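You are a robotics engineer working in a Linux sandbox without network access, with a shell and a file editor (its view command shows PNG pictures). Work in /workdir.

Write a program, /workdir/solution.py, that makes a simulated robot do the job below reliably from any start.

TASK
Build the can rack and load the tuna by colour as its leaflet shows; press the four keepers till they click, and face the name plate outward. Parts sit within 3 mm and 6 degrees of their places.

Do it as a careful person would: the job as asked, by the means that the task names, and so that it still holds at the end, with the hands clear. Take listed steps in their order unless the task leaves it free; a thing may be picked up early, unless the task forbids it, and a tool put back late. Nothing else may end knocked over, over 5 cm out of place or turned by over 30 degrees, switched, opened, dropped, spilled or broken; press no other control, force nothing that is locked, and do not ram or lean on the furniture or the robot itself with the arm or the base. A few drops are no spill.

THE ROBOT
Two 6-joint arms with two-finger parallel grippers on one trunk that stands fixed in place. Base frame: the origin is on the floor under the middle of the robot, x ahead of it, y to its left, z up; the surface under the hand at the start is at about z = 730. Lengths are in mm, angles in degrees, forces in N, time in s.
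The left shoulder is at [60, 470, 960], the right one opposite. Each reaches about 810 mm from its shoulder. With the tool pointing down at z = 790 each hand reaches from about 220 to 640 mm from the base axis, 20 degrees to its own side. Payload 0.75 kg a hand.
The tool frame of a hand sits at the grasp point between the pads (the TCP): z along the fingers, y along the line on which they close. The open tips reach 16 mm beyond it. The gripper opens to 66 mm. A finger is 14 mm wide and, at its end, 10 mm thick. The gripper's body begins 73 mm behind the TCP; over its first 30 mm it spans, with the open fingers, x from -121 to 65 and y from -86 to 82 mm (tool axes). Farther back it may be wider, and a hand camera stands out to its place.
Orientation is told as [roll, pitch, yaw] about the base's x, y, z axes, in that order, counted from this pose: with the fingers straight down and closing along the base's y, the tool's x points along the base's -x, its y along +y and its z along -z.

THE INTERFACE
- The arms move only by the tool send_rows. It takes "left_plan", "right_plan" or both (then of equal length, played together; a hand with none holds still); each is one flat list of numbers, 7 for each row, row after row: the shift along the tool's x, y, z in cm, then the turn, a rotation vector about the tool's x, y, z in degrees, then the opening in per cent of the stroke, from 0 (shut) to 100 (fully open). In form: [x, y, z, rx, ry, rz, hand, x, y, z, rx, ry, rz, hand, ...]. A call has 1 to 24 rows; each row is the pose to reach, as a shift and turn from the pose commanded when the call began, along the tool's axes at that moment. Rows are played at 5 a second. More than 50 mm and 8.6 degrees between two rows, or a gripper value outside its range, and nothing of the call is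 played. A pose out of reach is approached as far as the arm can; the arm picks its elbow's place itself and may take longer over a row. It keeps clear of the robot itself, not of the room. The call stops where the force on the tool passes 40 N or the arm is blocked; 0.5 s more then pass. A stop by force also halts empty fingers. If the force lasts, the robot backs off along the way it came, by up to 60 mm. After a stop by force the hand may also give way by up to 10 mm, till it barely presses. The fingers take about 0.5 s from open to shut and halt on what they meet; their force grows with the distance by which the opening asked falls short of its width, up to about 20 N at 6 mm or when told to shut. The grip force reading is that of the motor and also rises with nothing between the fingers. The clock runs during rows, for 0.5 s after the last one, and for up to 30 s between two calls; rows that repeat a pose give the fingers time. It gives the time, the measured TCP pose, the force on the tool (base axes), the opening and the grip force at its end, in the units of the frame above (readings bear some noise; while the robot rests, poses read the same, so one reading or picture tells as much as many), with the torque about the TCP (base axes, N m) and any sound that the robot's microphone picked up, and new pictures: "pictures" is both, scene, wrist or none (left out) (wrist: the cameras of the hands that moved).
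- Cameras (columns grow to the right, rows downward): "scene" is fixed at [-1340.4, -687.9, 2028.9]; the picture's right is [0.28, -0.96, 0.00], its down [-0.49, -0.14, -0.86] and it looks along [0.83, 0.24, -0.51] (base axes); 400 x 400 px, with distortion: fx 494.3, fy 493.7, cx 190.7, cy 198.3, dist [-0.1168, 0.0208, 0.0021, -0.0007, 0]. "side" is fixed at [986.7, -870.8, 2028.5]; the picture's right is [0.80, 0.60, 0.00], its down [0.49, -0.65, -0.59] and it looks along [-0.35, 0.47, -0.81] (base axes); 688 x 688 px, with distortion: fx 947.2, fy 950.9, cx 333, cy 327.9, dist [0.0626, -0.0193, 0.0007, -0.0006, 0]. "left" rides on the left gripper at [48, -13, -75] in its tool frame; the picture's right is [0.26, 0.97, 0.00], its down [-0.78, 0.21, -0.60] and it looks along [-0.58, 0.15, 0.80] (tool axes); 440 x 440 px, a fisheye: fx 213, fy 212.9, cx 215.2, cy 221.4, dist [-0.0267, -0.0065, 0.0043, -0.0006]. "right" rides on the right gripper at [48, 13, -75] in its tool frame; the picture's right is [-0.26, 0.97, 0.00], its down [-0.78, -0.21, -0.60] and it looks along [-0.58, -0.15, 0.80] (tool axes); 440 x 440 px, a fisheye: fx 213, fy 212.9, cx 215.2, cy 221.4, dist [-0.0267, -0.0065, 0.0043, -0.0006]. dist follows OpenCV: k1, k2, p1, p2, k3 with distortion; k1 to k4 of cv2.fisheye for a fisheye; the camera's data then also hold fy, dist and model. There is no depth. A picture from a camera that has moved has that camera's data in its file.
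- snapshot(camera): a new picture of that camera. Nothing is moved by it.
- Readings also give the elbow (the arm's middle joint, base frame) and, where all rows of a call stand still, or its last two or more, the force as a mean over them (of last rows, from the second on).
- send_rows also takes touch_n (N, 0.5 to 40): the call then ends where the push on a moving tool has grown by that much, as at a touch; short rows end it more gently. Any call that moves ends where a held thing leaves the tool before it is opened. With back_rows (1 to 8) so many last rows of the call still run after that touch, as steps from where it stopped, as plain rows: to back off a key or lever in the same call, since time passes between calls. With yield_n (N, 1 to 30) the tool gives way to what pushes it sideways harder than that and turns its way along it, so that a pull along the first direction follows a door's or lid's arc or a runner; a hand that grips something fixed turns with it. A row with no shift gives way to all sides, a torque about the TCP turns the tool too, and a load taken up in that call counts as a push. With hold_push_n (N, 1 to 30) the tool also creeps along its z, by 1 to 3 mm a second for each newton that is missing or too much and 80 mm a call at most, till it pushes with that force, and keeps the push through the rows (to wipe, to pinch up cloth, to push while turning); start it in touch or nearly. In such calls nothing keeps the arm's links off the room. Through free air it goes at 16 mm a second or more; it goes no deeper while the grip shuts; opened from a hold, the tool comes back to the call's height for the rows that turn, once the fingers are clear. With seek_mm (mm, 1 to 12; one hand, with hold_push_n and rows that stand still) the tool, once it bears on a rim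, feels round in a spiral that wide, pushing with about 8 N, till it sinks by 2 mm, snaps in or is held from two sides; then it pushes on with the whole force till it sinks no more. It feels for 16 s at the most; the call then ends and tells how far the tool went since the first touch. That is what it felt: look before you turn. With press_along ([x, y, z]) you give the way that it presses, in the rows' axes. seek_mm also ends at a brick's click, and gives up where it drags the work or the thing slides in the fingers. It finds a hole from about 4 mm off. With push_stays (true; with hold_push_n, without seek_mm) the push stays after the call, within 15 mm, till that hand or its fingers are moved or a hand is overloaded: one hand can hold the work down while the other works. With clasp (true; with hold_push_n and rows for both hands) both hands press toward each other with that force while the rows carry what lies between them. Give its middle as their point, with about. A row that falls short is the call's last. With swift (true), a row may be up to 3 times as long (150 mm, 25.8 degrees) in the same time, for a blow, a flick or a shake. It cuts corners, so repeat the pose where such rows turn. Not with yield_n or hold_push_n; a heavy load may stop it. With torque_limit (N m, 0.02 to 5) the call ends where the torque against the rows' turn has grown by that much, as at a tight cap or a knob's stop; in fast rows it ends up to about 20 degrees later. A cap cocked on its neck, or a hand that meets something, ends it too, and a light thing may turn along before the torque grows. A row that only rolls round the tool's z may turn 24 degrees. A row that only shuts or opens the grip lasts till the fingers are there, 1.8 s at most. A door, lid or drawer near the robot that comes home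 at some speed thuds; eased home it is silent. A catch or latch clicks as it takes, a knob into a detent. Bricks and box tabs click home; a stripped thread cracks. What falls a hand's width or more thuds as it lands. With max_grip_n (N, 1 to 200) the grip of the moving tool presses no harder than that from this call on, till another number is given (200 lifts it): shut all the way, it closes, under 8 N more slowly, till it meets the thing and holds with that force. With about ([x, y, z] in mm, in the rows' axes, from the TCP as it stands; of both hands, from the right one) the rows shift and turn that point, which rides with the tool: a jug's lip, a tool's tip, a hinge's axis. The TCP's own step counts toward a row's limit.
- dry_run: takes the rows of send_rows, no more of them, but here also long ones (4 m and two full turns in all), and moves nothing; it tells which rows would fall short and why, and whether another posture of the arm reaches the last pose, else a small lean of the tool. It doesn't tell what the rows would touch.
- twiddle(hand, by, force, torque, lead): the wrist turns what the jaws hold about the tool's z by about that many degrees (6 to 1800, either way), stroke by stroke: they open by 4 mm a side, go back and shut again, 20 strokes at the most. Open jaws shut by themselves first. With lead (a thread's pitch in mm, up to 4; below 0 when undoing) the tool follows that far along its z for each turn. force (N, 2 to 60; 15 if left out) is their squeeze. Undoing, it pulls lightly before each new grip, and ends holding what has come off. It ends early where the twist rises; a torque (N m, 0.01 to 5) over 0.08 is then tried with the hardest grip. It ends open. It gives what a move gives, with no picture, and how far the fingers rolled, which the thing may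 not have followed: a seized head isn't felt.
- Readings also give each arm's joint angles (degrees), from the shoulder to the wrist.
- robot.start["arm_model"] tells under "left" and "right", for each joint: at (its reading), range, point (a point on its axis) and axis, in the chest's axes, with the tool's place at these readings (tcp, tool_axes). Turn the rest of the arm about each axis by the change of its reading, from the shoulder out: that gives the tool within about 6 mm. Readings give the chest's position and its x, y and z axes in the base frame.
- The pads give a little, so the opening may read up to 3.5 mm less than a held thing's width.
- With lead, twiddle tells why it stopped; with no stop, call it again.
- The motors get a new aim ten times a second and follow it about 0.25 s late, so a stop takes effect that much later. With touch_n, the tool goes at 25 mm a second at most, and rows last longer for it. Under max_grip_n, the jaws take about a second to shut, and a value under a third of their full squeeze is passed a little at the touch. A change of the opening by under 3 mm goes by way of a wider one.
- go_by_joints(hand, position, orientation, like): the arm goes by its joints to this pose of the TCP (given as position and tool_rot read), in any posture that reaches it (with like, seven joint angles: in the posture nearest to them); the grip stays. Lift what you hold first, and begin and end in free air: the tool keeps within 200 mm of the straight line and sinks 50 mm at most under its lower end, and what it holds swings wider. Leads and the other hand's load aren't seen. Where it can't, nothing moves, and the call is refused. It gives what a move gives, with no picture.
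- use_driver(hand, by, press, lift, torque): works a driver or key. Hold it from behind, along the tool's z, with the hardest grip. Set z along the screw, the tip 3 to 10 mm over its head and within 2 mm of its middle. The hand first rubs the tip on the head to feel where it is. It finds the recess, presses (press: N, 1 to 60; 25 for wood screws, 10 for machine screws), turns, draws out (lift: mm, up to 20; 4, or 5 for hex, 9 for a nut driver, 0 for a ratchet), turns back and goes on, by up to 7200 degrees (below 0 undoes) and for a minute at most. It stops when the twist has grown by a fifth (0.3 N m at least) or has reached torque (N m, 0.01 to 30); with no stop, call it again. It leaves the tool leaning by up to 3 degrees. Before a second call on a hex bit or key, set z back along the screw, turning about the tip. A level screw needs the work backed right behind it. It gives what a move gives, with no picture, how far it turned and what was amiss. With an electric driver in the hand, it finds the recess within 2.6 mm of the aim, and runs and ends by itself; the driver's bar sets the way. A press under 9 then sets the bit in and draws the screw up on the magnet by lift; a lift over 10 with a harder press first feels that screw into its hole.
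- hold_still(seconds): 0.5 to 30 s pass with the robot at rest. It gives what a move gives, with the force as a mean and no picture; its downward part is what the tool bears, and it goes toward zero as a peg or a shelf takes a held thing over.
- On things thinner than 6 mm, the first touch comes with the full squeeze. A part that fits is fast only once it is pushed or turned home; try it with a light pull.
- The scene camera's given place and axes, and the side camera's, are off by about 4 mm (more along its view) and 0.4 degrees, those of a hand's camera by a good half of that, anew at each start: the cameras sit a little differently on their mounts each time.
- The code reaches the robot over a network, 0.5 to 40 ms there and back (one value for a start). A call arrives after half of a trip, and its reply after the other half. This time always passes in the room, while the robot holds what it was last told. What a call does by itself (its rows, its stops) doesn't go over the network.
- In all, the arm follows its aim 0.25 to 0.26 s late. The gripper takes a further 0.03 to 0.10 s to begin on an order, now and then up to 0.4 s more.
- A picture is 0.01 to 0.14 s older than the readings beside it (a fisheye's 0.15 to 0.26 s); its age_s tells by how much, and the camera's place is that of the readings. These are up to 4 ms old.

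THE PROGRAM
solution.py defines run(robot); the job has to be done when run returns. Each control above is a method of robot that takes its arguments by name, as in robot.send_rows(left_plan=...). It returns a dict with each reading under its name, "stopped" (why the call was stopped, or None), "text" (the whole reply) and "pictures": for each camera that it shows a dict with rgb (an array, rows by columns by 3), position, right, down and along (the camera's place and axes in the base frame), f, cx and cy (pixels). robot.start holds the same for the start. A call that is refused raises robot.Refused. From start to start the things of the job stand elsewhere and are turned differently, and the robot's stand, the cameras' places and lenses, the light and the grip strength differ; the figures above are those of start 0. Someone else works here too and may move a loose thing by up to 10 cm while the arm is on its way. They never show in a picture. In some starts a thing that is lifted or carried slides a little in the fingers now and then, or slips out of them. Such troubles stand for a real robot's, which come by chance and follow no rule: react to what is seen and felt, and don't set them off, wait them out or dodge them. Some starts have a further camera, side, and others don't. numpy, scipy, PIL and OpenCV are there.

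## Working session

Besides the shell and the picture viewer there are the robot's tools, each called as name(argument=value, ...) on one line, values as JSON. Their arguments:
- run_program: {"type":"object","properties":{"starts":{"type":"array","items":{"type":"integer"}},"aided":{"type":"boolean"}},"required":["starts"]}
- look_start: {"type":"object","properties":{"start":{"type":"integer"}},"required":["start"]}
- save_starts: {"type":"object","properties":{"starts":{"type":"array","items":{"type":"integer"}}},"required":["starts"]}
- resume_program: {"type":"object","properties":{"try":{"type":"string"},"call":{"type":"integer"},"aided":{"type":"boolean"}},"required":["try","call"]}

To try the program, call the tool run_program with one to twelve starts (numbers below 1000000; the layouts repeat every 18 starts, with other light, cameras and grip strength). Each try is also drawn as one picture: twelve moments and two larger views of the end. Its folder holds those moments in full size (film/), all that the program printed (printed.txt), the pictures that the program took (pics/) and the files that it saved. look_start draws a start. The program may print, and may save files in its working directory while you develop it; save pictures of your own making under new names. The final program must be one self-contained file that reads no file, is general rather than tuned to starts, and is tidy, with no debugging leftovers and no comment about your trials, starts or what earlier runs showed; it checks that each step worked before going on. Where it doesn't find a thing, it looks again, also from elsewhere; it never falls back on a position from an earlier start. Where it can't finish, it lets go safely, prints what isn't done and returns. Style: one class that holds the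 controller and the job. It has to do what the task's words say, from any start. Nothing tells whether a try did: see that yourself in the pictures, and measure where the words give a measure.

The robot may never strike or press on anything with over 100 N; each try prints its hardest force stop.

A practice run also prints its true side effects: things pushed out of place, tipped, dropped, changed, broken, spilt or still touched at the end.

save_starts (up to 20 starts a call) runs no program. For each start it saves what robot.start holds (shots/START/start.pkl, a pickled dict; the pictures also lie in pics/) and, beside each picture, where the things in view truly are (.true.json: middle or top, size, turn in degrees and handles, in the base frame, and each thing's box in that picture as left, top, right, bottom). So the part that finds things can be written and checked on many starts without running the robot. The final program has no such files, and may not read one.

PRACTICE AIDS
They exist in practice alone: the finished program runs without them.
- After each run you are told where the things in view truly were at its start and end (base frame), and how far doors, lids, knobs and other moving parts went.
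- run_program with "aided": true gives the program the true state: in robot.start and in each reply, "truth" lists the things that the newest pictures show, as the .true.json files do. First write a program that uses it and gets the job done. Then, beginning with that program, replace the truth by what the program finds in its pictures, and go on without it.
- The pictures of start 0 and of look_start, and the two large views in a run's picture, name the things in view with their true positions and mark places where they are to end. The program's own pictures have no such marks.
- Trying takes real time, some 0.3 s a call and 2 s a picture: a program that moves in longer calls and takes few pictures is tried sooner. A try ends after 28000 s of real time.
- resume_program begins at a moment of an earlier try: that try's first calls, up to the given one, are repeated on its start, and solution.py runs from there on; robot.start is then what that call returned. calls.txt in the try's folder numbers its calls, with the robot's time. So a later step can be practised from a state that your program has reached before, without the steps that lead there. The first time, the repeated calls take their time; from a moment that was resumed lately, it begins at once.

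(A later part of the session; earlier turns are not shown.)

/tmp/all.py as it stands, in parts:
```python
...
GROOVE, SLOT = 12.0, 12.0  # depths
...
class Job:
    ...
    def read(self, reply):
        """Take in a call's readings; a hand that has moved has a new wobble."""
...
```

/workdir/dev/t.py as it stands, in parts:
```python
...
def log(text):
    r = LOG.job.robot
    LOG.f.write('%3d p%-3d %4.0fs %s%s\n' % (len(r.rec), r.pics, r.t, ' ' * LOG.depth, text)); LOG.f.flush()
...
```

```bash
cd /workdir
cat > dev/lg.py <<'EOF'
import sys,glob,re
run=glob.glob('/workdir/runs/'+sys.argv[1]+'*')[0]; L=open(run+'/log.txt').read().splitlines()
def short(l):
    l=re.sub(r'^ *(\d+) p(\d+) +\d+s +',r'\1/\2 ',l); l=l.replace('-> True share ','').replace('-> None ','').replace('keeper','ke').replace(' vs place ',' @').replace('play','p').replace('-0.0','0').replace('0.0 ','0 ').replace('discover view','disc')
    l=re.sub(r'^(\S+ plan) \[.*?\] \S+',r'\1',l); l=re.sub(r'\[\((\S+ \S+ \S+)\)\]\(\S+ \S+ \S+\)',r'(\1)',l)
    if '-h' not in sys.argv: l=re.sub(r' held \(.*?\)','',l)
    return re.sub(' +',' ',l).strip()[:150]
if len(sys.argv)>3 and sys.argv[2][0]!='-':
    for l in L:
        m=re.match(r' *(\d+) p',l)
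        if (m and int(sys.argv[2])<=int(m[1])<=int(sys.argv[3])) or not m: print(short(l))
else:
    out=[]; cur=None
    for l in L:
        m=re.match(r' *(\d+) p\d+ +\d+s +(\S+) ?(\S*)',l)
        if not m: out.append('\n'+l); continue
        n,w,a=m.groups()
        if w=='fill': out.append(' %s:%s '%(n,a[1:].replace('keeper','ke')[:4]))
        elif w in('pick','hand_over','inspect','look_over','set_down'): out.append({'pick':'P','hand_over':'H','inspect':'I','look_over':'o','set_down':'D'}[w])
        elif w=='put': out.append('T')
        elif w=='seat': out.append('s')
        elif w=='!!': out.append('*' if 'snap' in l else '!')
        elif w=='lose': out.append('LOSE')
        elif w=='judge' and 'REJ' in l: out.append('X')
        elif '-> False' in l: out.append({'check':'c','grab':'g','travel':'t','glide':'l'}.get(w,'?'))
        elif w=='plan' and '-> None' in l: out.append('N')
        if 'MISS' in l: out.append('m')
    print(run[-7:],''.join(out))
EOF
for s in 5 9 0 10 12 7; do python dev/lg.py 012_start$s; done
```

```text
_start5 ooooooooooooooooo 40:0sid PHtgHtgHcccTs 80:1sid PTs 100:2rod PTs 119:3rod PTs 139:4rod PTs 162:5rod PTs 182:6ke IPHT*s 215:7ke IPT*s 237:8ke IIIIPHTs*s! 284:9ke IINININININININININININIoooNINININININIoooooooooooNIooooooooNIooooooooooooNIooo
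_start9 oooooooo 21:0sid PHTs 60:1sid PTs 82:2rod PTs 103:3rod PTs 121:4rod PTs 141:5rod PTs 160:6ke IPHT*sm 194:7ke IIPT*s 218:8ke PT*s 239:9ke IPHHT*s 290:10pl PTs 309:11ca PTs 326:12ca PTs 343:13ca PTs 362:14ca PTs 380:15ca PTs 398:16ca NI
  File "solution.py", line 1688, in run
    else: job.work()
          ~~~~~~~~^^
  File "solution.py", line 1592, in work
    if self.survey() and all(self.fill(place) for place in self.places):
                         ~~~^^^^^^^^^^^^^^^^^^^^^^^^^^^^^^^^^^^^^^^^^^^
  File "solution.py", line 1592, in <genexpr>
    if self.survey() and all(self.fill(place) for place in self.places):
                             ~~~~~~~~~^^^^^^^
  File "solution.py", line 1654, in g
    t0 = time.process_time(); out = f(self, *a, **k)
                                    ~^^^^^^^^^^^^^^^
  File "solution.py", line 1669, in fill
    return _fill(job, place)
  File "solution.py", line 1584, in fill
    if place.part or not (self.loose(place) and self.advance(place, self.loose(place))):
                                                ~~~~~~~~~~~~^^^^^^^^^^^^^^^^^^^^^^^^^^
  File "solution.py", line 1571, in advance
    self.inspect(part)
    ~~~~~~~~~~~~^^^^^^
  File "solution.py", line 1654, in g
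    t0 = time.process_time(); out = f(self, *a, **k)
                                    ~^^^^^^^^^^^^^^^
  File "solution.py", line 1275, in inspect
    found = self.discover(view, kind, True)
  File "solution.py", line 1654, in g
    t0 = time.process_time(); out = f(self, *a, **k)
                                    ~^^^^^^^^^^^^^^^
  File "solution.py", line 1202, in discover
    for fit in self.candidates(view, kind, any_way or not kind.stand, kind.doubt):
               ~~~~~~~~~~~~~~~^^^^^^^^^^^^^^^^^^^^^^^^^^^^^^^^^^^^^^^^^^^^^^^^^^^
  File "solution.py", line 1185, in candidates
    for rough in sweep(view, free, kind.shape, rest, camera, floor, 2 * kind.count + 8):
                 ~~~~~^^^^^^^^^^^^^^^^^^^^^^^^^^^^^^^^^^^^^^^^^^^^^^^^^^^^^^^^^^^^^^^^^
  File "solution.py", line 465, in sweep
    chosen, sights = random.choice(level, 5000), sights[random.integers(len(sights), size=5000)]
                     ~~~~~~~~~~~~~^^^^^^^^^^^^^
  File "numpy/random/_generator.pyx", line 869, in numpy.random._generator.Generator.choice
ValueError: a cannot be empty unless no samples are taken

_start0 ooooooooooooooooo 39:0sid PcgIPcgIPcgIPHTs 106:1sid PTs 126:2rod PHTs 163:3rod PHTs 199:4rod PHtgHtgHtgHTsm 242:5rod PTs 261:6ke IP!!gII!tIIP!gIP!!!!!!!!!!gI!P!lgIPHHHTss*s 417:7ke IPT*s 441:8ke P!LOSElIPgIPTmmsmmm*sm 503:9ke NINININININININIooIPT*s 557:10pl ooooooooooooooooooooooooooooPTs 633:11ca PcgI
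  File "solution.py", line 1688, in run
    else: job.work()
          ~~~~~~~~^^
  File "solution.py", line 1592, in work
    if self.survey() and all(self.fill(place) for place in self.places):
                         ~~~^^^^^^^^^^^^^^^^^^^^^^^^^^^^^^^^^^^^^^^^^^^
  File "solution.py", line 1592, in <genexpr>
    if self.survey() and all(self.fill(place) for place in self.places):
                             ~~~~~~~~~^^^^^^^
  File "solution.py", line 1654, in g
    t0 = time.process_time(); out = f(self, *a, **k)
                                    ~^^^^^^^^^^^^^^^
  File "solution.py", line 1669, in fill
    return _fill(job, place)
  File "solution.py", line 1584, in fill
    if place.part or not (self.loose(place) and self.advance(place, self.loose(place))):
                                                ~~~~~~~~~~~~^^^^^^^^^^^^^^^^^^^^^^^^^^
  File "solution.py", line 1571, in advance
    self.inspect(part)
    ~~~~~~~~~~~~^^^^^^
  File "solution.py", line 1654, in g
    t0 = time.process_time(); out = f(self, *a, **k)
                                    ~^^^^^^^^^^^^^^^
  File "solution.py", line 1275, in inspect
    found = self.discover(view, kind, True)
  File "solution.py", line 1654, in g
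    t0 = time.process_time(); out = f(self, *a, **k)
                                    ~^^^^^^^^^^^^^^^
  File "solution.py", line 1202, in discover
    for fit in self.candidates(view, kind, any_way or not kind.stand, kind.doubt):
               ~~~~~~~~~~~~~~~^^^^^^^^^^^^^^^^^^^^^^^^^^^^^^^^^^^^^^^^^^^^^^^^^^^
  File "solution.py", line 1185, in candidates
    for rough in sweep(view, free, kind.shape, rest, camera, floor, 2 * kind.count + 8):
                 ~~~~~^^^^^^^^^^^^^^^^^^^^^^^^^^^^^^^^^^^^^^^^^^^^^^^^^^^^^^^^^^^^^^^^^
  File "solution.py", line 465, in sweep
    chosen, sights = random.choice(level, 5000), sights[random.integers(len(sights), size=5000)]
                     ~~~~~~~~~~~~~^^^^^^^^^^^^^
  File "numpy/random/_generator.pyx", line 869, in numpy.random._generator.Generator.choice
ValueError: a cannot be empty unless no samples are taken

start10 ooooooo 19:0sid PHccccTsss 66:1sid PTs 84:2rod PT!LOSEtIPTs 120:3rod PTs 139:4rod PTmms 163:5rod PcgIPTs 187:6ke IPHTss*s 234:7ke IIPT*s 259:8ke IPHTm*sm 304:9ke PT*s 325:10pl PTs 346:11ca PTs 366:12ca PN
start12 ooooooo 19:0sid PHcccTs 60:1sid PTs 80:2rod PHTs 115:3rod PTscXPTmmsmmmmsmmmsmmsmTmmsmmmsmmmmsmmsmTmmsmmsmmsmmsmTmmsmmsmsmsTmmmsmmsmmmsmsTmsmmsmmmsmmmsmTmmsmmsmmsmmsmTmmsmmmsmmsmmsmTmmsmmmsmmsmmsmTmmsmmmmsmmsmlTmmmsmmmsmmsmmmmsmTmsmmmsmmsmmsmTmsmmmsmmsmmmsmTmmsmmmsmmsmlTmmmmsmmsmmmsmmmmsmTsmsmmsmmsmTmsmmsmsmmsmTmmsmsmsmsmTsmsmmsmmsmTmmsmmmsmmmsmlTmmsmmmsmmsmmsm
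_start7 ooooooooooooooooo 41:0sid PHcccTs 76:1sid PTs 97:2rod PTs 118:3rod PTs 141:4rod PTs 162:5rod PTms 186:6ke IP!gII!t!I!I!P!!l!gI!I!!NI!!NI!I!!NI!!t!o!!o!!o!oooooI!!!!NI!!!!NI!!!!NII!!!!oo!!o!!o!!o!!ooooo!!o!tIP!!!!gIP!!gI!!!!I!!
```

```bash
cd /workdir; sed -i "s/if not m: out.append('\\\\n'+l); continue/if not m:\n            if 'Error' in l: out.append(' '+l[:80])\n            continue/; s/ or not m: print(short(l))/: print(short(l))/" dev/lg.py; echo S7; python dev/lg.py 012_start7 0 41 | grep disc | cut -c1-110; python dev/lg.py 012_start7 186 205; echo S0; python dev/lg.py 012_start0 39 52;  python dev/lg.py 012_start0 261 290
```

```text
S7
7/2 disc ke -> [ke6] (338 -178 753)0.66 [9s cpu]
9/3 disc can -> [can12, can13] green(370 -425 779)0.99 green(370 -239 779)0.97
9/3 disc can -> [can7, can8, can9, can10] blue(482 -363 779)1.00 red(480 -300 779)0.99 blue(370 -301 779)0.98 
9/3 disc ke -> [ke14] (599 -480 742)0.72
11/4 disc can -> [can15] yellow(483 -424 779)0.86
11/4 disc ke -> [ke16, ke19] (344 -470 739)0.46 (486 -470 739)0.52
13/5 disc ke -> [ke20] (616 -467 738)0.56
15/6 disc ke -> [ke21, ke22] (598 -234 753)0.62 (574 -269 754)0.58
17/7 disc rod -> [rod23, rod24] (475 228 759)0.78 (435 229 759)0.77
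17/7 disc side -> [side26] (613 228 745)0.73
17/7 disc side -> [side25, side26] (561 228 745)0.87 (613 228 745)0.73
19/8 disc rod -> [rod27] (358 228 760)0.77
35/15 disc rod -> [rod28] (398 226 759)0.70
186/71 check L rod27 0.76 @(0.2 0.8 0.4)(0.2 0 0.4)
186/71 judge L rod27 OK
186/71 fill #6ke
186/71 plan -> [R(27 0 7) c1.8 p22, L(0 0 3) c4.6 p16, L(0 0 3) c1.3 p22]
186/71 inspect ke6
189/72 forget ke6
189/72 disc ke -> [ke29] (342 -181 752)0.77
189/72 plan -> [R(27 0 7) c1.8 p22, L(0 0 3) c4.5 p16, L(0 0 3) c1.3 p22]
189/72 pick R(27 0 7) c1.8 p22
190/72 !! send_rows None ["right hand out of reach, approached as far as the arm can: row 17 (row 17: the arm would meet the robot's body; short by 2.
192/73 check R ke29 0.63
196/74 check R ke29 0.65
200/75 check R ke29 0.76
S0
39/18 fill #0side
39/18 plan -> [L(-39 0 30) c4.8 p22, R(39 0 70) c6.2 p16, R(39 0 70) c2.0 p22]
39/18 pick L(-39 0 30) c4.8 p22
42/19 check L side23 0.51
44/20 check L side23 -> False share 0.51
45/20 grab side23 L(-39 0 30) c4.8 p22 -> False width 34.1
45/20 inspect side23
47/21 forget side23
47/21 disc side -> [side27] (605 178 746)0.87
47/21 plan -> [L(-39 0 30) c7.7 p22, R(39 0 70) c6.1 p16, R(39 0 70) c2.0 p22]
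47/21 pick L(-39 0 30) c7.7 p22
49/22 check L side27 0.50
51/23 check L side27 -> False share 0.50
52/23 grab side27 L(-39 0 30) c7.7 p22 -> False width 34.0
52/23 inspect side27
261/94 check L rod20 0.79 @(0.4 -1.0 0.3)(0.1 0 0.1)
261/94 judge L rod20 OK
261/94 fill #6ke
261/94 plan -> [R(27 0 7) c1.8 p22, L(0 0 3) c4.4 p16, L(0 0 3) c6.3 p22]
261/94 inspect ke6
264/95 forget ke6
264/95 disc ke -> [ke30] (375 -201 754)0.83
264/95 plan -> [R(27 0 7) c1.7 p22, L(0 0 3) c4.4 p16, L(0 0 3) c6.3 p22]
264/95 pick R(27 0 7) c1.7 p22
265/95 !! send_rows None ["right hand out of reach, approached as far as the arm can: row 24 (row 24: the arm would meet the robot's body; short by 5.
266/95 !! send_rows None ["right hand out of reach, approached as far as the arm can: row 1 (row 1: the arm would meet the robot's body; short by 5.0 
267/96 check R ke30 0.71
271/97 check R ke30 0.60
275/98 check R ke30 0.65
281/98 grab ke30 R(27 0 7) c1.7 p22 -> False width 34.1
281/98 inspect ke30
283/99 forget ke30
283/99 disc ke -> [ke31] (374 -219 751)0.74
283/99 plan -> [R(26 0 8) c1.7 p22, L(0 0 3) c4.7 p16, L(0 0 3) c6.3 p22]
283/99 inspect ke13
285/100 forget ke13
286/100 !! send_rows stopped in row 5 (right hand): the force on the tool passed its limit at 41 N (the readings are from after the stop); the command
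287/100 travel R (580 -308 946) -> False
287/100 plan -> [R(26 0 8) c1.7 p22, L(0 0 3) c4.8 p16, L(0 0 3) c6.3 p22]
287/100 inspect ke15
289/101 forget ke15
289/101 disc ke -> [ke32] (475 -600 741)0.71
289/101 plan -> [R(27 0 7) c1.9 p22, L(0 0 3) c4.4 p16, L(0 0 3) c6.3 p22]
289/101 inspect ke32
```

```bash
cd /workdir; ls; ls src dev runs; wc -l src/*
```

```text
dev
old
pics
runs
shots
solution.py
src
start0
v
dev:
base.py
build.py
calib.py
cam.py
e7.py
e8.py
e9.py
ed.py
ex.py
f1.py
f2.py
f3.py
f4.py
g1.py
h1.py
h2.py
hid2.pkl
hidden.pkl
k1.py
kin.py
lag.py
lag2.py
lag3.py
lg.py
lib.py
m1.py
m2.py
mock.py
mont.py
mounts.pkl
p1.py
p2.py
parts0.py
poses.pkl
poses2.pkl
rec.py
rect.py
s1.py
s2.py
s3.py
s4.py
s5.py
s6.py
t.py
t1.py
t2.py
t3.py
t4.py
tools.py
vis0.py
world.py

runs:
002_start5
003_start5
004_start5
005_start1
005_start9
006_start1
006_start10
006_start15
007_start0
007_start1
007_start10
007_start7
008_start5
009_start0
009_start1
009_start10
009_start14
009_start3
009_start9
010_start0
010_start1
010_start10
010_start9
011_start1
011_start5
012_start0
012_start10
012_start12
012_start5
012_start7
012_start9

src:
a_geom.py
b_shapes.py
c_view.py
d_arm.py
e_hand.py
f_parts.py
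j1_belief.py
j2_drive.py
j3_find.py
j4_plan.py
j5_skills.py
j6_job.py
   89 src/a_geom.py
  120 src/b_shapes.py
  285 src/c_view.py
   93 src/d_arm.py
   70 src/e_hand.py
  190 src/f_parts.py
  147 src/j1_belief.py
  133 src/j2_drive.py
  180 src/j3_find.py
   95 src/j4_plan.py
  133 src/j5_skills.py
   59 src/j6_job.py
 1594 total
```

```bash
cd /workdir; cat src/a_geom.py src/b_shapes.py src/c_view.py
```

```text
import functools
import itertools
import math
from types import SimpleNamespace as Record

import cv2
import numpy as np
from scipy.spatial import ConvexHull
from scipy.spatial.distance import cdist
from scipy.spatial.transform import Rotation

X, Y, Z = np.eye(3)
DOWN = np.diag([-1.0, 1.0, -1.0])
TABLE = 730.0


# ---------------------------------------------------------------- poses (4 x 4; mm and degrees)

def unit(v):
    v = np.asarray(v, float)
    return v / (np.linalg.norm(v, axis=-1, keepdims=True) + 1e-12)


def turn(vector):
    """The rotation matrix of a rotation vector in degrees."""
    return cv2.Rodrigues(np.radians(np.asarray(vector, float)))[0]


def turn_vector(matrix):
    return Rotation.from_matrix(matrix[:3, :3]).as_rotvec(degrees=True)


def pose(place=(0, 0, 0), axes=None, yaw=0.0):
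    m = np.eye(4)
    m[:3, :3] = turn(Z * yaw) if axes is None else axes
    m[:3, 3] = place
    return m


def turns(vectors):
    """An array of poses, each of which only turns by its rotation vector."""
    m = np.tile(np.eye(4), (*vectors.shape[:-1], 1, 1))
    m[..., :3, :3] = Rotation.from_rotvec(vectors.reshape(-1, 3), degrees=True).as_matrix().reshape(*vectors.shape, 3)
    return m


def inv(m):
    return pose(-m[:3, :3].T @ m[:3, 3], m[:3, :3].T)


def apply(m, points):
    return np.asarray(points, float) @ m[:3, :3].T + m[:3, 3]


def shifted(m, by):
    return pose(m[:3, 3] + by, m[:3, :3])


def nudged(m, step):
    """m shifted by step[:3] and turned about its own origin by step[3:], both in the outer axes."""
    return pose(m[:3, 3] + step[:3], turn(step[3:]) @ m[:3, :3])


def gap(a, b):
    """The step that takes b to a."""
    return np.r_[a[:3, 3] - b[:3, 3], turn_vector(a[:3, :3] @ b[:3, :3].T)]


def between(a, b, shift, angle):
    """Poses from after a up to b, at most so far apart."""
    step = gap(b, a)
    count = int(max(np.linalg.norm(step[:3]) / shift, np.linalg.norm(step[3:]) / angle)) + 1
    return [nudged(a, step * k / count) for k in range(1, count)] + [b]


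def yaw_of(m):
    return np.degrees(np.arctan2(m[1, 0] - m[0, 1], m[0, 0] + m[1, 1]))


def wrap(angle):
    return (angle + 180.0) % 360.0 - 180.0


def spread(frame, shift, angle, about):
    """Columns of one-sigma steps of a body at `about` that shifts and turns along the axes of `frame`."""
    axes = frame[:3, :3]
    turns = axes * np.broadcast_to(angle, 3)
    lever = np.cross(np.radians(turns.T), about - frame[:3, 3]).T
    return np.block([[axes * np.broadcast_to(shift, 3), lever], [np.zeros((3, 3)), turns]])


# ---------------------------------------------------------------- shapes

def new_shape(look):
    """Convex solids, which hide and collide, and the edges that a camera can find on them.

    `look` names the picture channel in which the thing is brighter than its surroundings.
    An edge is a row of point, span, the normals of its two faces and the way to its bright side, if known.
    """
    return Record(look=look, planes=np.zeros((0, 10, 4)), corners=np.zeros((0, 3)),
                  edges=np.zeros((0, 5, 3)), tubes=[], middle=None, radius=0.0)


def add_solid(shape, corners):
    planes = np.unique(ConvexHull(corners).equations.round(4), axis=0)
    shape.planes = np.concatenate([shape.planes, [np.resize(planes, (10, 4))]])
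    shape.corners = np.concatenate([shape.corners, corners])
    shape.middle = (shape.corners.min(axis=0) + shape.corners.max(axis=0)) / 2
    shape.radius = np.linalg.norm(shape.corners - shape.middle, axis=1).max()
    return shape


def add_block(shape, low, high):
    return add_solid(shape, list(itertools.product(*zip(low, high))))


def add_drum(shape, y0, y1, radius):
    ring = [(np.cos(a), np.sin(a)) for a in np.radians(np.arange(0, 360, 45))]
    add_solid(shape, [(1.04 * radius * x, y, 1.04 * radius * z) for x, z in ring for y in (y0, y1)])


def add_line(shape, a, b, face, other, bright=(0, 0, 0), pitch=2.0):
    a, b = np.array(a, float), np.array(b, float)
    n = max(1, round(np.linalg.norm(b - a) / pitch))
    rows = [[a + (b - a) * (i + 0.5) / n, (b - a) / n, face, other, bright] for i in range(n)]
    shape.edges = np.concatenate([shape.edges, rows])


def add_box(shape, low, high):
    add_block(shape, low, high)
    ends = np.array([low, high], float)
    for k, u, v in itertools.product(range(3), (0, 1), (0, 1)):
        i, j = (k + 1) % 3, (k + 2) % 3
        a = ends[0].copy()
        a[i], a[j] = ends[u, i], ends[v, j]
        b = a.copy()
        b[k] = high[k]
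        add_line(shape, a, b, np.eye(3)[i] * (2 * u - 1), np.eye(3)[j] * (2 * v - 1))


def add_outline(shape, x0, x1, y0, y1, sign, pitch=3.0):
    """The rim of a bright level face at z = 0 (sign 1), or of a dark recess in it (sign -1)."""
    for a, b, out in (((x0, y0), (x0, y1), -X), ((x1, y0), (x1, y1), X),
                      ((x0, y0), (x1, y0), -Y), ((x0, y1), (x1, y1), Y)):
        add_line(shape, (*a, 0), (*b, 0), Z, sign * out, -sign * out, pitch)


def add_circle(shape, centre, axis, radius, count, kind):
    u = unit(np.cross(axis, X))
    for angle in np.arange(count) * 2 * np.pi / count:
        out = u * np.cos(angle) + np.cross(axis, u) * np.sin(angle)
        faces = {'rim': (axis, out, 0 * X), 'hole': (axis, axis, out), 'band': (out, out, -axis)}[kind]
        row = [centre + radius * out, np.cross(axis, out) * 2 * np.pi * radius / count, *faces]
        shape.edges = np.concatenate([shape.edges, [row]])


def add_tube(shape, y0, y1, radius, count):
    """A cylinder's flank along y, which shows as two outlines."""
    shape.tubes += [(y0 + (y1 - y0) * (i + 0.5) / count, (y1 - y0) / count, radius) for i in range(count)]


def edges_from(shape, eye):
    """The shape's edges, with the outlines of its tubes for an eye at this place."""
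    rows, away = [shape.edges], np.hypot(eye[0], eye[2])
    to_eye = eye * (1, 0, 1) / away
    across = np.array([to_eye[2], 0, -to_eye[0]])
    for y, span, radius in shape.tubes:
        c = min(radius / away, 1)
        for side in (-1, 1):
            out = c * to_eye + side * np.sqrt(1 - c * c) * across
            rows.append([[y * Y + radius * out, span * Y, to_eye, -to_eye, -out]])
    return np.concatenate(rows)


def hidden(points, things):
    """Which points lie behind one of the things, each a (shape, pose), as seen from the origin."""
    out, length = np.zeros(len(points), bool), np.linalg.norm(points, axis=1)
    for shape, at in things:
        middle = apply(at, shape.middle)
        along = np.clip(points @ middle / length, 0, length)
        near = middle @ middle - 2 * along * (points @ middle) / length + along ** 2 < shape.radius ** 2
        if near.any():
            normals = shape.planes[..., :3] @ at[:3, :3].T
            height = (shape.planes[..., 3] - normals @ at[:3, 3] + 0.25)[..., None]
            slope = normals @ points[near].T
            t = -height / np.where(np.abs(slope) < 1e-9, 1e-9, slope)
            enter, leave = np.where(slope < 0, t, 0).max(axis=1), np.where(slope < 0, 1, t).min(axis=1)
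            out[near] |= ((enter < leave) & (enter < 1 - 0.5 / length[near])).any(axis=0)
    return out


def room(balls, things, enough=30.0):
    """The least gap between the balls (rows of x, y, z, radius) and the things, up to `enough`."""
    for shape, at in things:
        local = (balls[:, :3] - at[:3, 3]) @ at[:3, :3]
        near = ((local - shape.middle) ** 2).sum(axis=1) < (shape.radius + enough + balls[:, 3]) ** 2
        if near.any():
            heights = shape.planes[..., :3] @ local[near].T + shape.planes[..., 3:]
            enough = min(enough, (heights.max(axis=1) - balls[near, 3]).min())
    return enough


def moved(at, balls):
    return np.column_stack([apply(at, balls[:, :3]), balls[:, 3]])


def apart(balls, others):
    """The least gap between two sets of balls."""
    return (cdist(balls[:, :3], others[:, :3]) - balls[:, 3:] - others[:, 3]).min()


# ---------------------------------------------------------------- finding shapes in a picture

BINS = 12
HUES = {'red': (355, 0.38), 'yellow': (56, 0.38), 'green': (130, 0.38), 'blue': (218, 0.22)}  # with the least saturation
MAT_RGB = np.float32([115, 120, 88])  # pictures are balanced to this


def new_view(picture):
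    """One picture of a hand's fisheye camera. Poses that go with it are in the camera's frame."""
    rgb = picture['rgb'].astype(np.float32)
    focal, centre = np.array([picture['f'], picture['fy']]), np.array([picture['cx'], picture['cy']])
    rows, cols = np.indices(rgb.shape[:2])
    free = np.hypot(cols - centre[0], rows - centre[1]) < focal[0]
    free[[0, 1, 2, -3, -2, -1]] = free[:, [0, 1, 2, -3, -2, -1]] = False
    return Record(rgb=rgb, focal=focal, centre=centre, dist=picture['dist'], free=free, kept={})


def lens(view, angle):
    square, (k1, k2, k3, k4) = angle * angle, view.dist
    return 1 + square * (k1 + square * (k2 + square * (k3 + square * k4)))


def project(view, points):
    r = np.hypot(points[..., 0], points[..., 1]) + 1e-9
    angle = np.minimum(np.arctan2(r, points[..., 2]), 1.6)
    return view.centre + view.focal * points[..., :2] * (angle * lens(view, angle) / r)[..., None]


def rays(view, pixels):
    xy = (np.asarray(pixels, float) - view.centre) / view.focal
    angle = r = np.linalg.norm(xy, axis=-1, keepdims=True) + 1e-9
    for _ in range(6):
        angle = r / lens(view, angle)
    return np.concatenate([np.sin(angle) * xy / r, np.cos(angle)], axis=-1)


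def sample(image, pixels):
    p = pixels.astype(np.float32)
    return cv2.remap(image, p[..., 0], p[..., 1], cv2.INTER_LINEAR, borderMode=cv2.BORDER_REPLICATE)


def cells(view, pixels):
    """The rows and columns nearest to the pixels."""
    return tuple(np.clip((pixels[..., 1 - k] + 0.5).astype(int), 0, view.free.shape[k] - 1) for k in (0, 1))


def channel(view, look):
    """Per pixel: the channel's gradient (x, y), the gradient that counts as a clear edge, and its value."""
    if look not in view.kept:
        rgb = cv2.GaussianBlur(view.rgb, (0, 0), 0.6)
        top, low = rgb.max(axis=2), rgb.min(axis=2)
        value = {'red': rgb[..., 0], 'white': rgb[..., 2], 'black': -top, 'dark': -top - 260 * (top - low) / (top + 40),
                 'colour': top - low, 'green': rgb @ np.float32([-1, 1.5, -0.5])}[look]
        gx, gy = (cv2.Scharr(value, cv2.CV_32F, *d) / 32 for d in ((1, 0), (0, 1)))
        clear = 1.0 + 0.03 * cv2.GaussianBlur(top if look in ('colour', 'green') else np.abs(value), (0, 0), 2)
        view.kept[look] = np.dstack([gx, gy, clear, value])
    return view.kept[look]


def painted(view, look, pixels):
    """Which of the pixels have a colour that a thing of this look may have."""
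    rgb = view.rgb[cells(view, pixels)] + 8
    level, tint = rgb.max(axis=-1) / MAT_RGB[1], 1 - rgb.min(axis=-1) / rgb.max(axis=-1)
    return {'white': (tint < 0.25) & (level > 1), 'dark': (tint < 0.18) & (level < 1.15), 'black': level < 0.9}.get(look, tint > 0.25)


def label_colour(view, label, at, others):
    """The name of the colour at the label's points (with their normals) that face the camera, if it has one."""
    points, normals = apply(at, label[:, 0]), label[:, 1] @ at[:3, :3].T
    rows, cols = cells(view, project(view, points))
    shown = ((normals * unit(points)).sum(axis=1) < -0.2) & view.free[rows, cols] & ~hidden(points, others)
    if shown.sum() < 12:
        return None
    hue, tint, _ = cv2.cvtColor(view.rgb[None, rows[shown], cols[shown]], cv2.COLOR_RGB2HSV)[0].T
    votes = {name: np.mean((np.abs(wrap(hue - middle)) < 20) & (tint > least)) for name, (middle, least) in HUES.items()}
    return max(votes, key=votes.get) if max(votes.values()) > 0.3 else None


def edge_maps(view, look, blur):
    """For each gradient direction, how near (0 to 1) a clear edge of that direction is."""
    if (look, blur) not in view.kept:
        gx, gy, clear, _ = cv2.split(channel(view, look))
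        size = np.hypot(gx, gy) + 1e-6
        strength = size ** 2 / (size ** 2 + (1.5 * clear) ** 2) * view.free
        disc = cv2.getStructuringElement(cv2.MORPH_ELLIPSE, (2 * (blur // 2) + 1,) * 2)
        maps = []
        for angle in np.arange(BINS) * 2 * np.pi / BINS:
            along = (gx * math.cos(angle) + gy * math.sin(angle)) / size
            match = np.clip((along - 0.85) / 0.11, 0, 1) * strength
            maps.append(cv2.GaussianBlur(cv2.dilate(match, disc), (0, 0), 0.6 * blur))
        view.kept[look, blur] = np.array(maps)
    return view.kept[look, blur]


def visible(view, shape, at, others):
    """Point, span and bright side (zero if unknown) of the shape's edges that are in view."""
    eye = inv(at)[:3, 3]
    point, span, face, other, bright = edges_from(shape, eye).transpose(1, 0, 2)
    to_eye = unit(eye - point)
    a, b = (face * to_eye).sum(axis=1), (other * to_eye).sum(axis=1)
    outline = (a * b < 0) & ~bright.any(axis=1)
    bright = np.where(outline[:, None], -(face + other), bright)
    keep = np.where((face == other).all(axis=1), a > 0.25, np.maximum(a, b) > 0.03)
    keep &= bright.any(axis=1) | (np.minimum(a, b) > 0.15)
    points = apply(at, point)
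    keep &= view.free[cells(view, project(view, points))]
    keep[keep] = ~hidden(points[keep], [(shape, at), *others])
    outline &= keep
    beyond = 2 * apply(at, point[outline] - bright[outline])
    alike = [thing for thing in others if thing[0].look.replace('black', 'dark') == shape.look.replace('black', 'dark')]
    bright[outline] *= ~hidden(beyond, [(shape, at), *alike])[:, None]
    return np.stack([point, span, bright], 1)[keep]


def linearise(view, rows, at):
    """Pixels, normals (to the bright side), weights and pixel shifts per step of the pose."""
    point, span, bright = (rows @ at[:3, :3].T).transpose(1, 0, 2)
    pixel = project(view, point + at[:3, 3])
    slope = np.stack([project(view, point + at[:3, 3] + 0.01 * d) - pixel for d in (X, Y, Z)], 2) * 100
    along = np.einsum('nij,nj->ni', slope, span)
    normal = unit(along[:, ::-1] * (1, -1))
    normal[np.einsum('ni,nij,nj->n', normal, slope, bright) < 0] *= -1
    weight = np.minimum(np.linalg.norm(along, axis=1) / 4, 1.5)
    return pixel, normal, weight, np.concatenate([slope, np.radians(np.cross(point[:, None], slope))], 2)


def offsets(view, look, pixel, normal, signed, reach):
    """How far along each normal the best edge lies, and how clear it is (0 to 1)."""
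    steps = np.arange(-reach - 0.5, reach + 0.6, 0.5)
    line = pixel[:, None] + steps[:, None] * normal[:, None]
    side = normal[:, None, ::-1] * (1, -1)
    field = sum(sample(channel(view, look), line + k * side) for k in (-1, 0, 1)) / 3
    rise = (field[..., :2] * normal[:, None]).sum(axis=2)
    rise = np.where(signed[:, None], rise, np.abs(rise))
    straight = rise > 0.8 * np.linalg.norm(field[..., :2], axis=2)
    power = np.maximum(rise, 0) / field[..., 2] * straight * view.free[cells(view, line)]
    peak = (rise[:, 1:-1] >= rise[:, :-2]) & (rise[:, 1:-1] > rise[:, 2:])
    merit = peak * np.sqrt(power[:, 1:-1]) * np.exp(-(steps[1:-1] / reach) ** 2)
    k, n = merit.argmax(axis=1) + 1, np.arange(len(pixel))
    before, top, after = rise[n, k - 1], rise[n, k], rise[n, k + 1]
    fine = np.clip(0.5 * (before - after) / np.minimum(before - 2 * top + after, -1e-6), -0.5, 0.5)
    return steps[k] + 0.5 * fine, np.clip(power[n, k] - 0.3, 0, 1) * (merit.max(axis=1) > 0)


def likely_poses(view, look, rows, at, root):
    """The best poses within the one-sigma steps `root` around `at`, by coarse-to-fine sampling of edge maps."""
    random = np.random.default_rng(0)
    pixel, normal, weight, jac = linearise(view, rows, at)
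    pick = random.choice(len(rows), 128, p=weight / weight.sum())
    pixel, normal, jac, signed = pixel[pick], normal[pick], jac[pick] @ root, rows[pick, 2].any(axis=1)
    power, basis = np.linalg.eigh(np.einsum('nij,nik->jk', jac, jac) / len(pick))
    size, jac = np.sqrt(np.maximum(power, 1e-9)), jac @ basis
    if size[-1] < 0.8:
        return [at]
    bins = np.round(np.arctan2(normal[:, 1], normal[:, 0]) * BINS / (2 * np.pi)).astype(int) % BINS
    best, width = np.zeros((1, 6)), np.full(6, 1.3)
    for blur in [b for b in (8, 4) if size[-1] > 1.2 * b] + [2, 2]:
        count = 3000 if len(best) == 1 else 1200
        tried = best[np.arange(count) % len(best)] + random.normal(size=(count, 6)) * width
        tried[:len(best)] = best
        r, c = cells(view, pixel + (tried @ jac.reshape(-1, 6).T).reshape(count, -1, 2))
        maps = edge_maps(view, look, blur)
        hit = maps[bins, r, c]
        hit[:, ~signed] = 0.5 * np.maximum(hit[:, ~signed], maps[bins[~signed] - BINS // 2, r[:, ~signed], c[:, ~signed]])
        ranked = tried[np.argsort(0.006 * (tried ** 2).sum(axis=1) - hit.mean(axis=1))[:400]]
        best = ranked[distinct(ranked * size, blur, 8)]
        width = np.minimum(0.6, 0.5 * blur / size)
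    return [at] + [nudged(at, root @ basis @ step) for step in best[:3]]


def distinct(ranked, apart, count):
    """The indices of the first rows that lie so far apart from each other."""
    left, chosen = np.ones(len(ranked), bool), []
    while left.any() and len(chosen) < count:
        chosen.append(left.argmax())
        left &= np.linalg.norm(ranked - ranked[chosen[-1]], axis=1) > apart
    return chosen


def refine(view, shape, at, prior, stiff, others):
    """The nearest fit: its pose, the `share` of the `seen` edge length (pixels) that matches, its covariance."""
    for number, reach in enumerate((4.0, 3.0, 2.0, 2.0)):
        if number % 2 == 0:
            rows = visible(view, shape, at, others)
            if len(rows) < 8:
                return Record(at=at, share=0.0, seen=0.0, merit=0.0)
        signed = rows[:, 2].any(axis=1)
        pixel, normal, weight, jac = linearise(view, rows, at)
        miss, clear = offsets(view, shape.look, pixel, normal, signed, reach)
        jac = np.einsum('ni,nij->nj', normal, jac)
        weight = weight * np.where(signed, 1, 0.3)
        step, pull = np.zeros(6), stiff @ gap(prior, at)
        for scale in (reach, 0.5 * reach, 0.3 * reach, 0.3 * reach):
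            w = weight * clear / (1 + ((miss - jac @ step) / scale) ** 2) ** 2
            info = jac.T @ (w[:, None] * jac) + stiff
            step = np.linalg.solve(info, jac.T @ (w * miss) + pull)
        at = nudged(at, step)
    matched, off = weight * clear * np.exp(-(miss - jac @ step) ** 4), gap(prior, at)
    share, length = matched.sum() / weight.sum(), rows[:, 0, np.ptp(shape.corners, axis=0).argmax()]
    fifths = np.minimum(5 * (length - length.min()) / (np.ptp(length) + 1e-6), 4).astype(int)
    return Record(at=at, share=share, seen=4 * weight.sum(), cov=np.linalg.inv(info), merit=share - 0.003 * off @ stiff @ off,
                  weakest=((np.bincount(fifths, matched) + 0.2) / (np.bincount(fifths, weight) + 0.2)).min(),
                  paint=(weight * signed) @ painted(view, shape.look, pixel + (3 if shape.look == 'dark' else 1.5) * normal) / (weight @ signed + 1e-6))


def fit_shape(view, shape, at, cov, others=()):
    """Fit the shape, which is expected at `at` with this covariance, behind the `others`."""
    rows = visible(view, shape, at, others)
    starts = likely_poses(view, shape.look, rows, at, np.linalg.cholesky(cov)) if len(rows) >= 8 else [at]
    return max((refine(view, shape, start, at, np.linalg.inv(cov), others) for start in starts),
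               key=lambda fit: fit.merit)


def in_view(view, shape, at, others):
    """The share of the shape's corners that nothing hides."""
    corners = apply(at, shape.corners)
    return np.mean(view.free[cells(view, project(view, corners))] & ~hidden(corners, others))


def uncovered(view, things):
    """The view's free pixels that show none of the things."""
    rows, cols = (np.arange(2, size, 4) for size in view.free.shape)
    covered = hidden(800 * rays(view, np.dstack(np.meshgrid(cols, rows)).reshape(-1, 2)), things)
    return view.free & (cv2.resize(covered.reshape(len(rows), -1).astype(np.uint8), view.free.shape[::-1]) == 0)


def sweep(view, free, shape, rest, camera, floor, count):
    """Rough poses, best first, in which the shape may rest like this anywhere in the view's `free` pixels.

    Edge pixels are paired with level edges of the shape at random, and the best pairings are improved.
    `floor` gives the height of the ground at places, and nan where no part is looked for.
    """
    random = np.random.default_rng(0)
    _, _, clear, value = cv2.split(channel(view, shape.look))
    value = cv2.GaussianBlur(value, (0, 0), 1.2)
    slope = np.dstack([cv2.Scharr(value, cv2.CV_32F, *d) / 32 for d in ((1, 0), (0, 1))])
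    strong = free & (np.linalg.norm(slope, axis=2) > clear)
    pixels, normals = np.argwhere(strong)[:, ::-1], unit(slope[strong])
    sights = rays(view, np.stack([pixels, pixels + normals[:, ::-1] * (1, -1)], 1)) @ camera[:3, :3].T
    sights = sights[painted(view, shape.look, pixels + 1.5 * normals) & (sights[:, 0, 2] < -0.7)]
    sights = (sights[..., 0] + 1j * sights[..., 1]) / -sights[..., 2]
    spots = complex(*camera[:2, 3]) + sights[:, 0] * (camera[2, 3] - TABLE - 30)
    sights = sights[np.isfinite(floor(np.column_stack([spots.real, spots.imag])))]
    if len(sights) == 0:
        return []
    edges = shape.edges[random.permutation(len(shape.edges))] @ rest[:3, :3].T
    edges = edges[edges[:, 2:4, 2].max(axis=1) > -0.3]
    edges[:, 0] += rest[:3, 3]
    for top in (2, 3) if shape.look == 'white' else ():
        lit = (edges[:, top, 2] > 0.9) & (edges[:, 5 - top, 2] < 0.5)
        edges[lit, 2:] = np.stack([edges[lit, top], edges[lit, 5 - top], -edges[lit, 5 - top]], 1)
    inward = np.where(edges[:, 4].any(axis=1)[:, None], edges[:, 4], -edges[:, 2] - edges[:, 3]) @ (1, 1j, 0)
    level = np.flatnonzero((np.abs(unit(edges[:, 1])[:, 2]) < 0.3) & (np.abs(inward) > 0.3))
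    chosen, sights = random.choice(level, 5000), sights[random.integers(len(sights), size=5000)]
    heading = np.exp(1j * np.angle((sights[:, 1] - sights[:, 0]) * -1j / inward[chosen]))
    point = edges[chosen, 0]
    place = complex(*camera[:2, 3]) + sights[:, 0] * (camera[2, 3] - TABLE - 8 - point[:, 2]) - (point @ (1, 1j, 0)) * heading
    tried = np.column_stack([place.real, place.imag, np.angle(heading, deg=True)])
    image, swing = np.dstack([value, 5 * clear, free.astype(np.float32)]), 150 / shape.radius
    for width, keep in ((2.0, 60), (1.2, 40), (0.6, 25), (0.0, count)):
        score = contrast(view, image, edges[:96], camera, tried, floor(tried))
        order = np.argsort(-score)[:1500]
        order = order[distinct(tried[order] * (1, 1, 0.3 / swing), 8 if width else 14, keep)]
        best = tried[order]
        tried = np.vstack([best, np.repeat(best, 30, axis=0) + random.normal(size=(30 * len(best), 3)) * width * (2, 2, swing)])
    return [pose((x, y, z), yaw=a) @ rest for s, (x, y, a), z in zip(score[order], best, floor(best)) if s > 0.3]


def contrast(view, image, edges, camera, places, heights):
    """For each row of x, y and yaw: how much brighter the picture is inside the edges than outside."""
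    point, _, face, other, bright = edges.transpose(1, 0, 2)
    axes = Rotation.from_rotvec(np.outer(places[:, 2], Z), degrees=True).as_matrix()
    eye = np.einsum('nji,nj->ni', axes, camera[:3, 3] - np.column_stack([places[:, :2], np.nan_to_num(heights)]))
    a, b = (eye @ normal.T - (point * normal).sum(axis=1) for normal in (face, other))
    marked = bright.any(axis=1)
    facing = np.where(marked, a > 0, a * b < 0)
    inward = unit(np.where(marked[:, None], bright, -(face + other)))
    to_camera = (axes.transpose(0, 2, 1) @ camera[:3, :3]).astype(np.float32)
    inner, outer = (sample(image, project(view, (point + k * inward - eye[:, None]).astype(np.float32) @ to_camera))
                    for k in (1.6, -3.5))
    counted = facing * inner[..., 2] * outer[..., 2]
    score = (counted * np.tanh((inner[..., 0] - outer[..., 0]) / inner[..., 1])).sum(axis=1)
    return np.isfinite(heights) * score / (np.maximum(counted.sum(axis=1), 0.6 * facing.sum(axis=1)) + 2)
```

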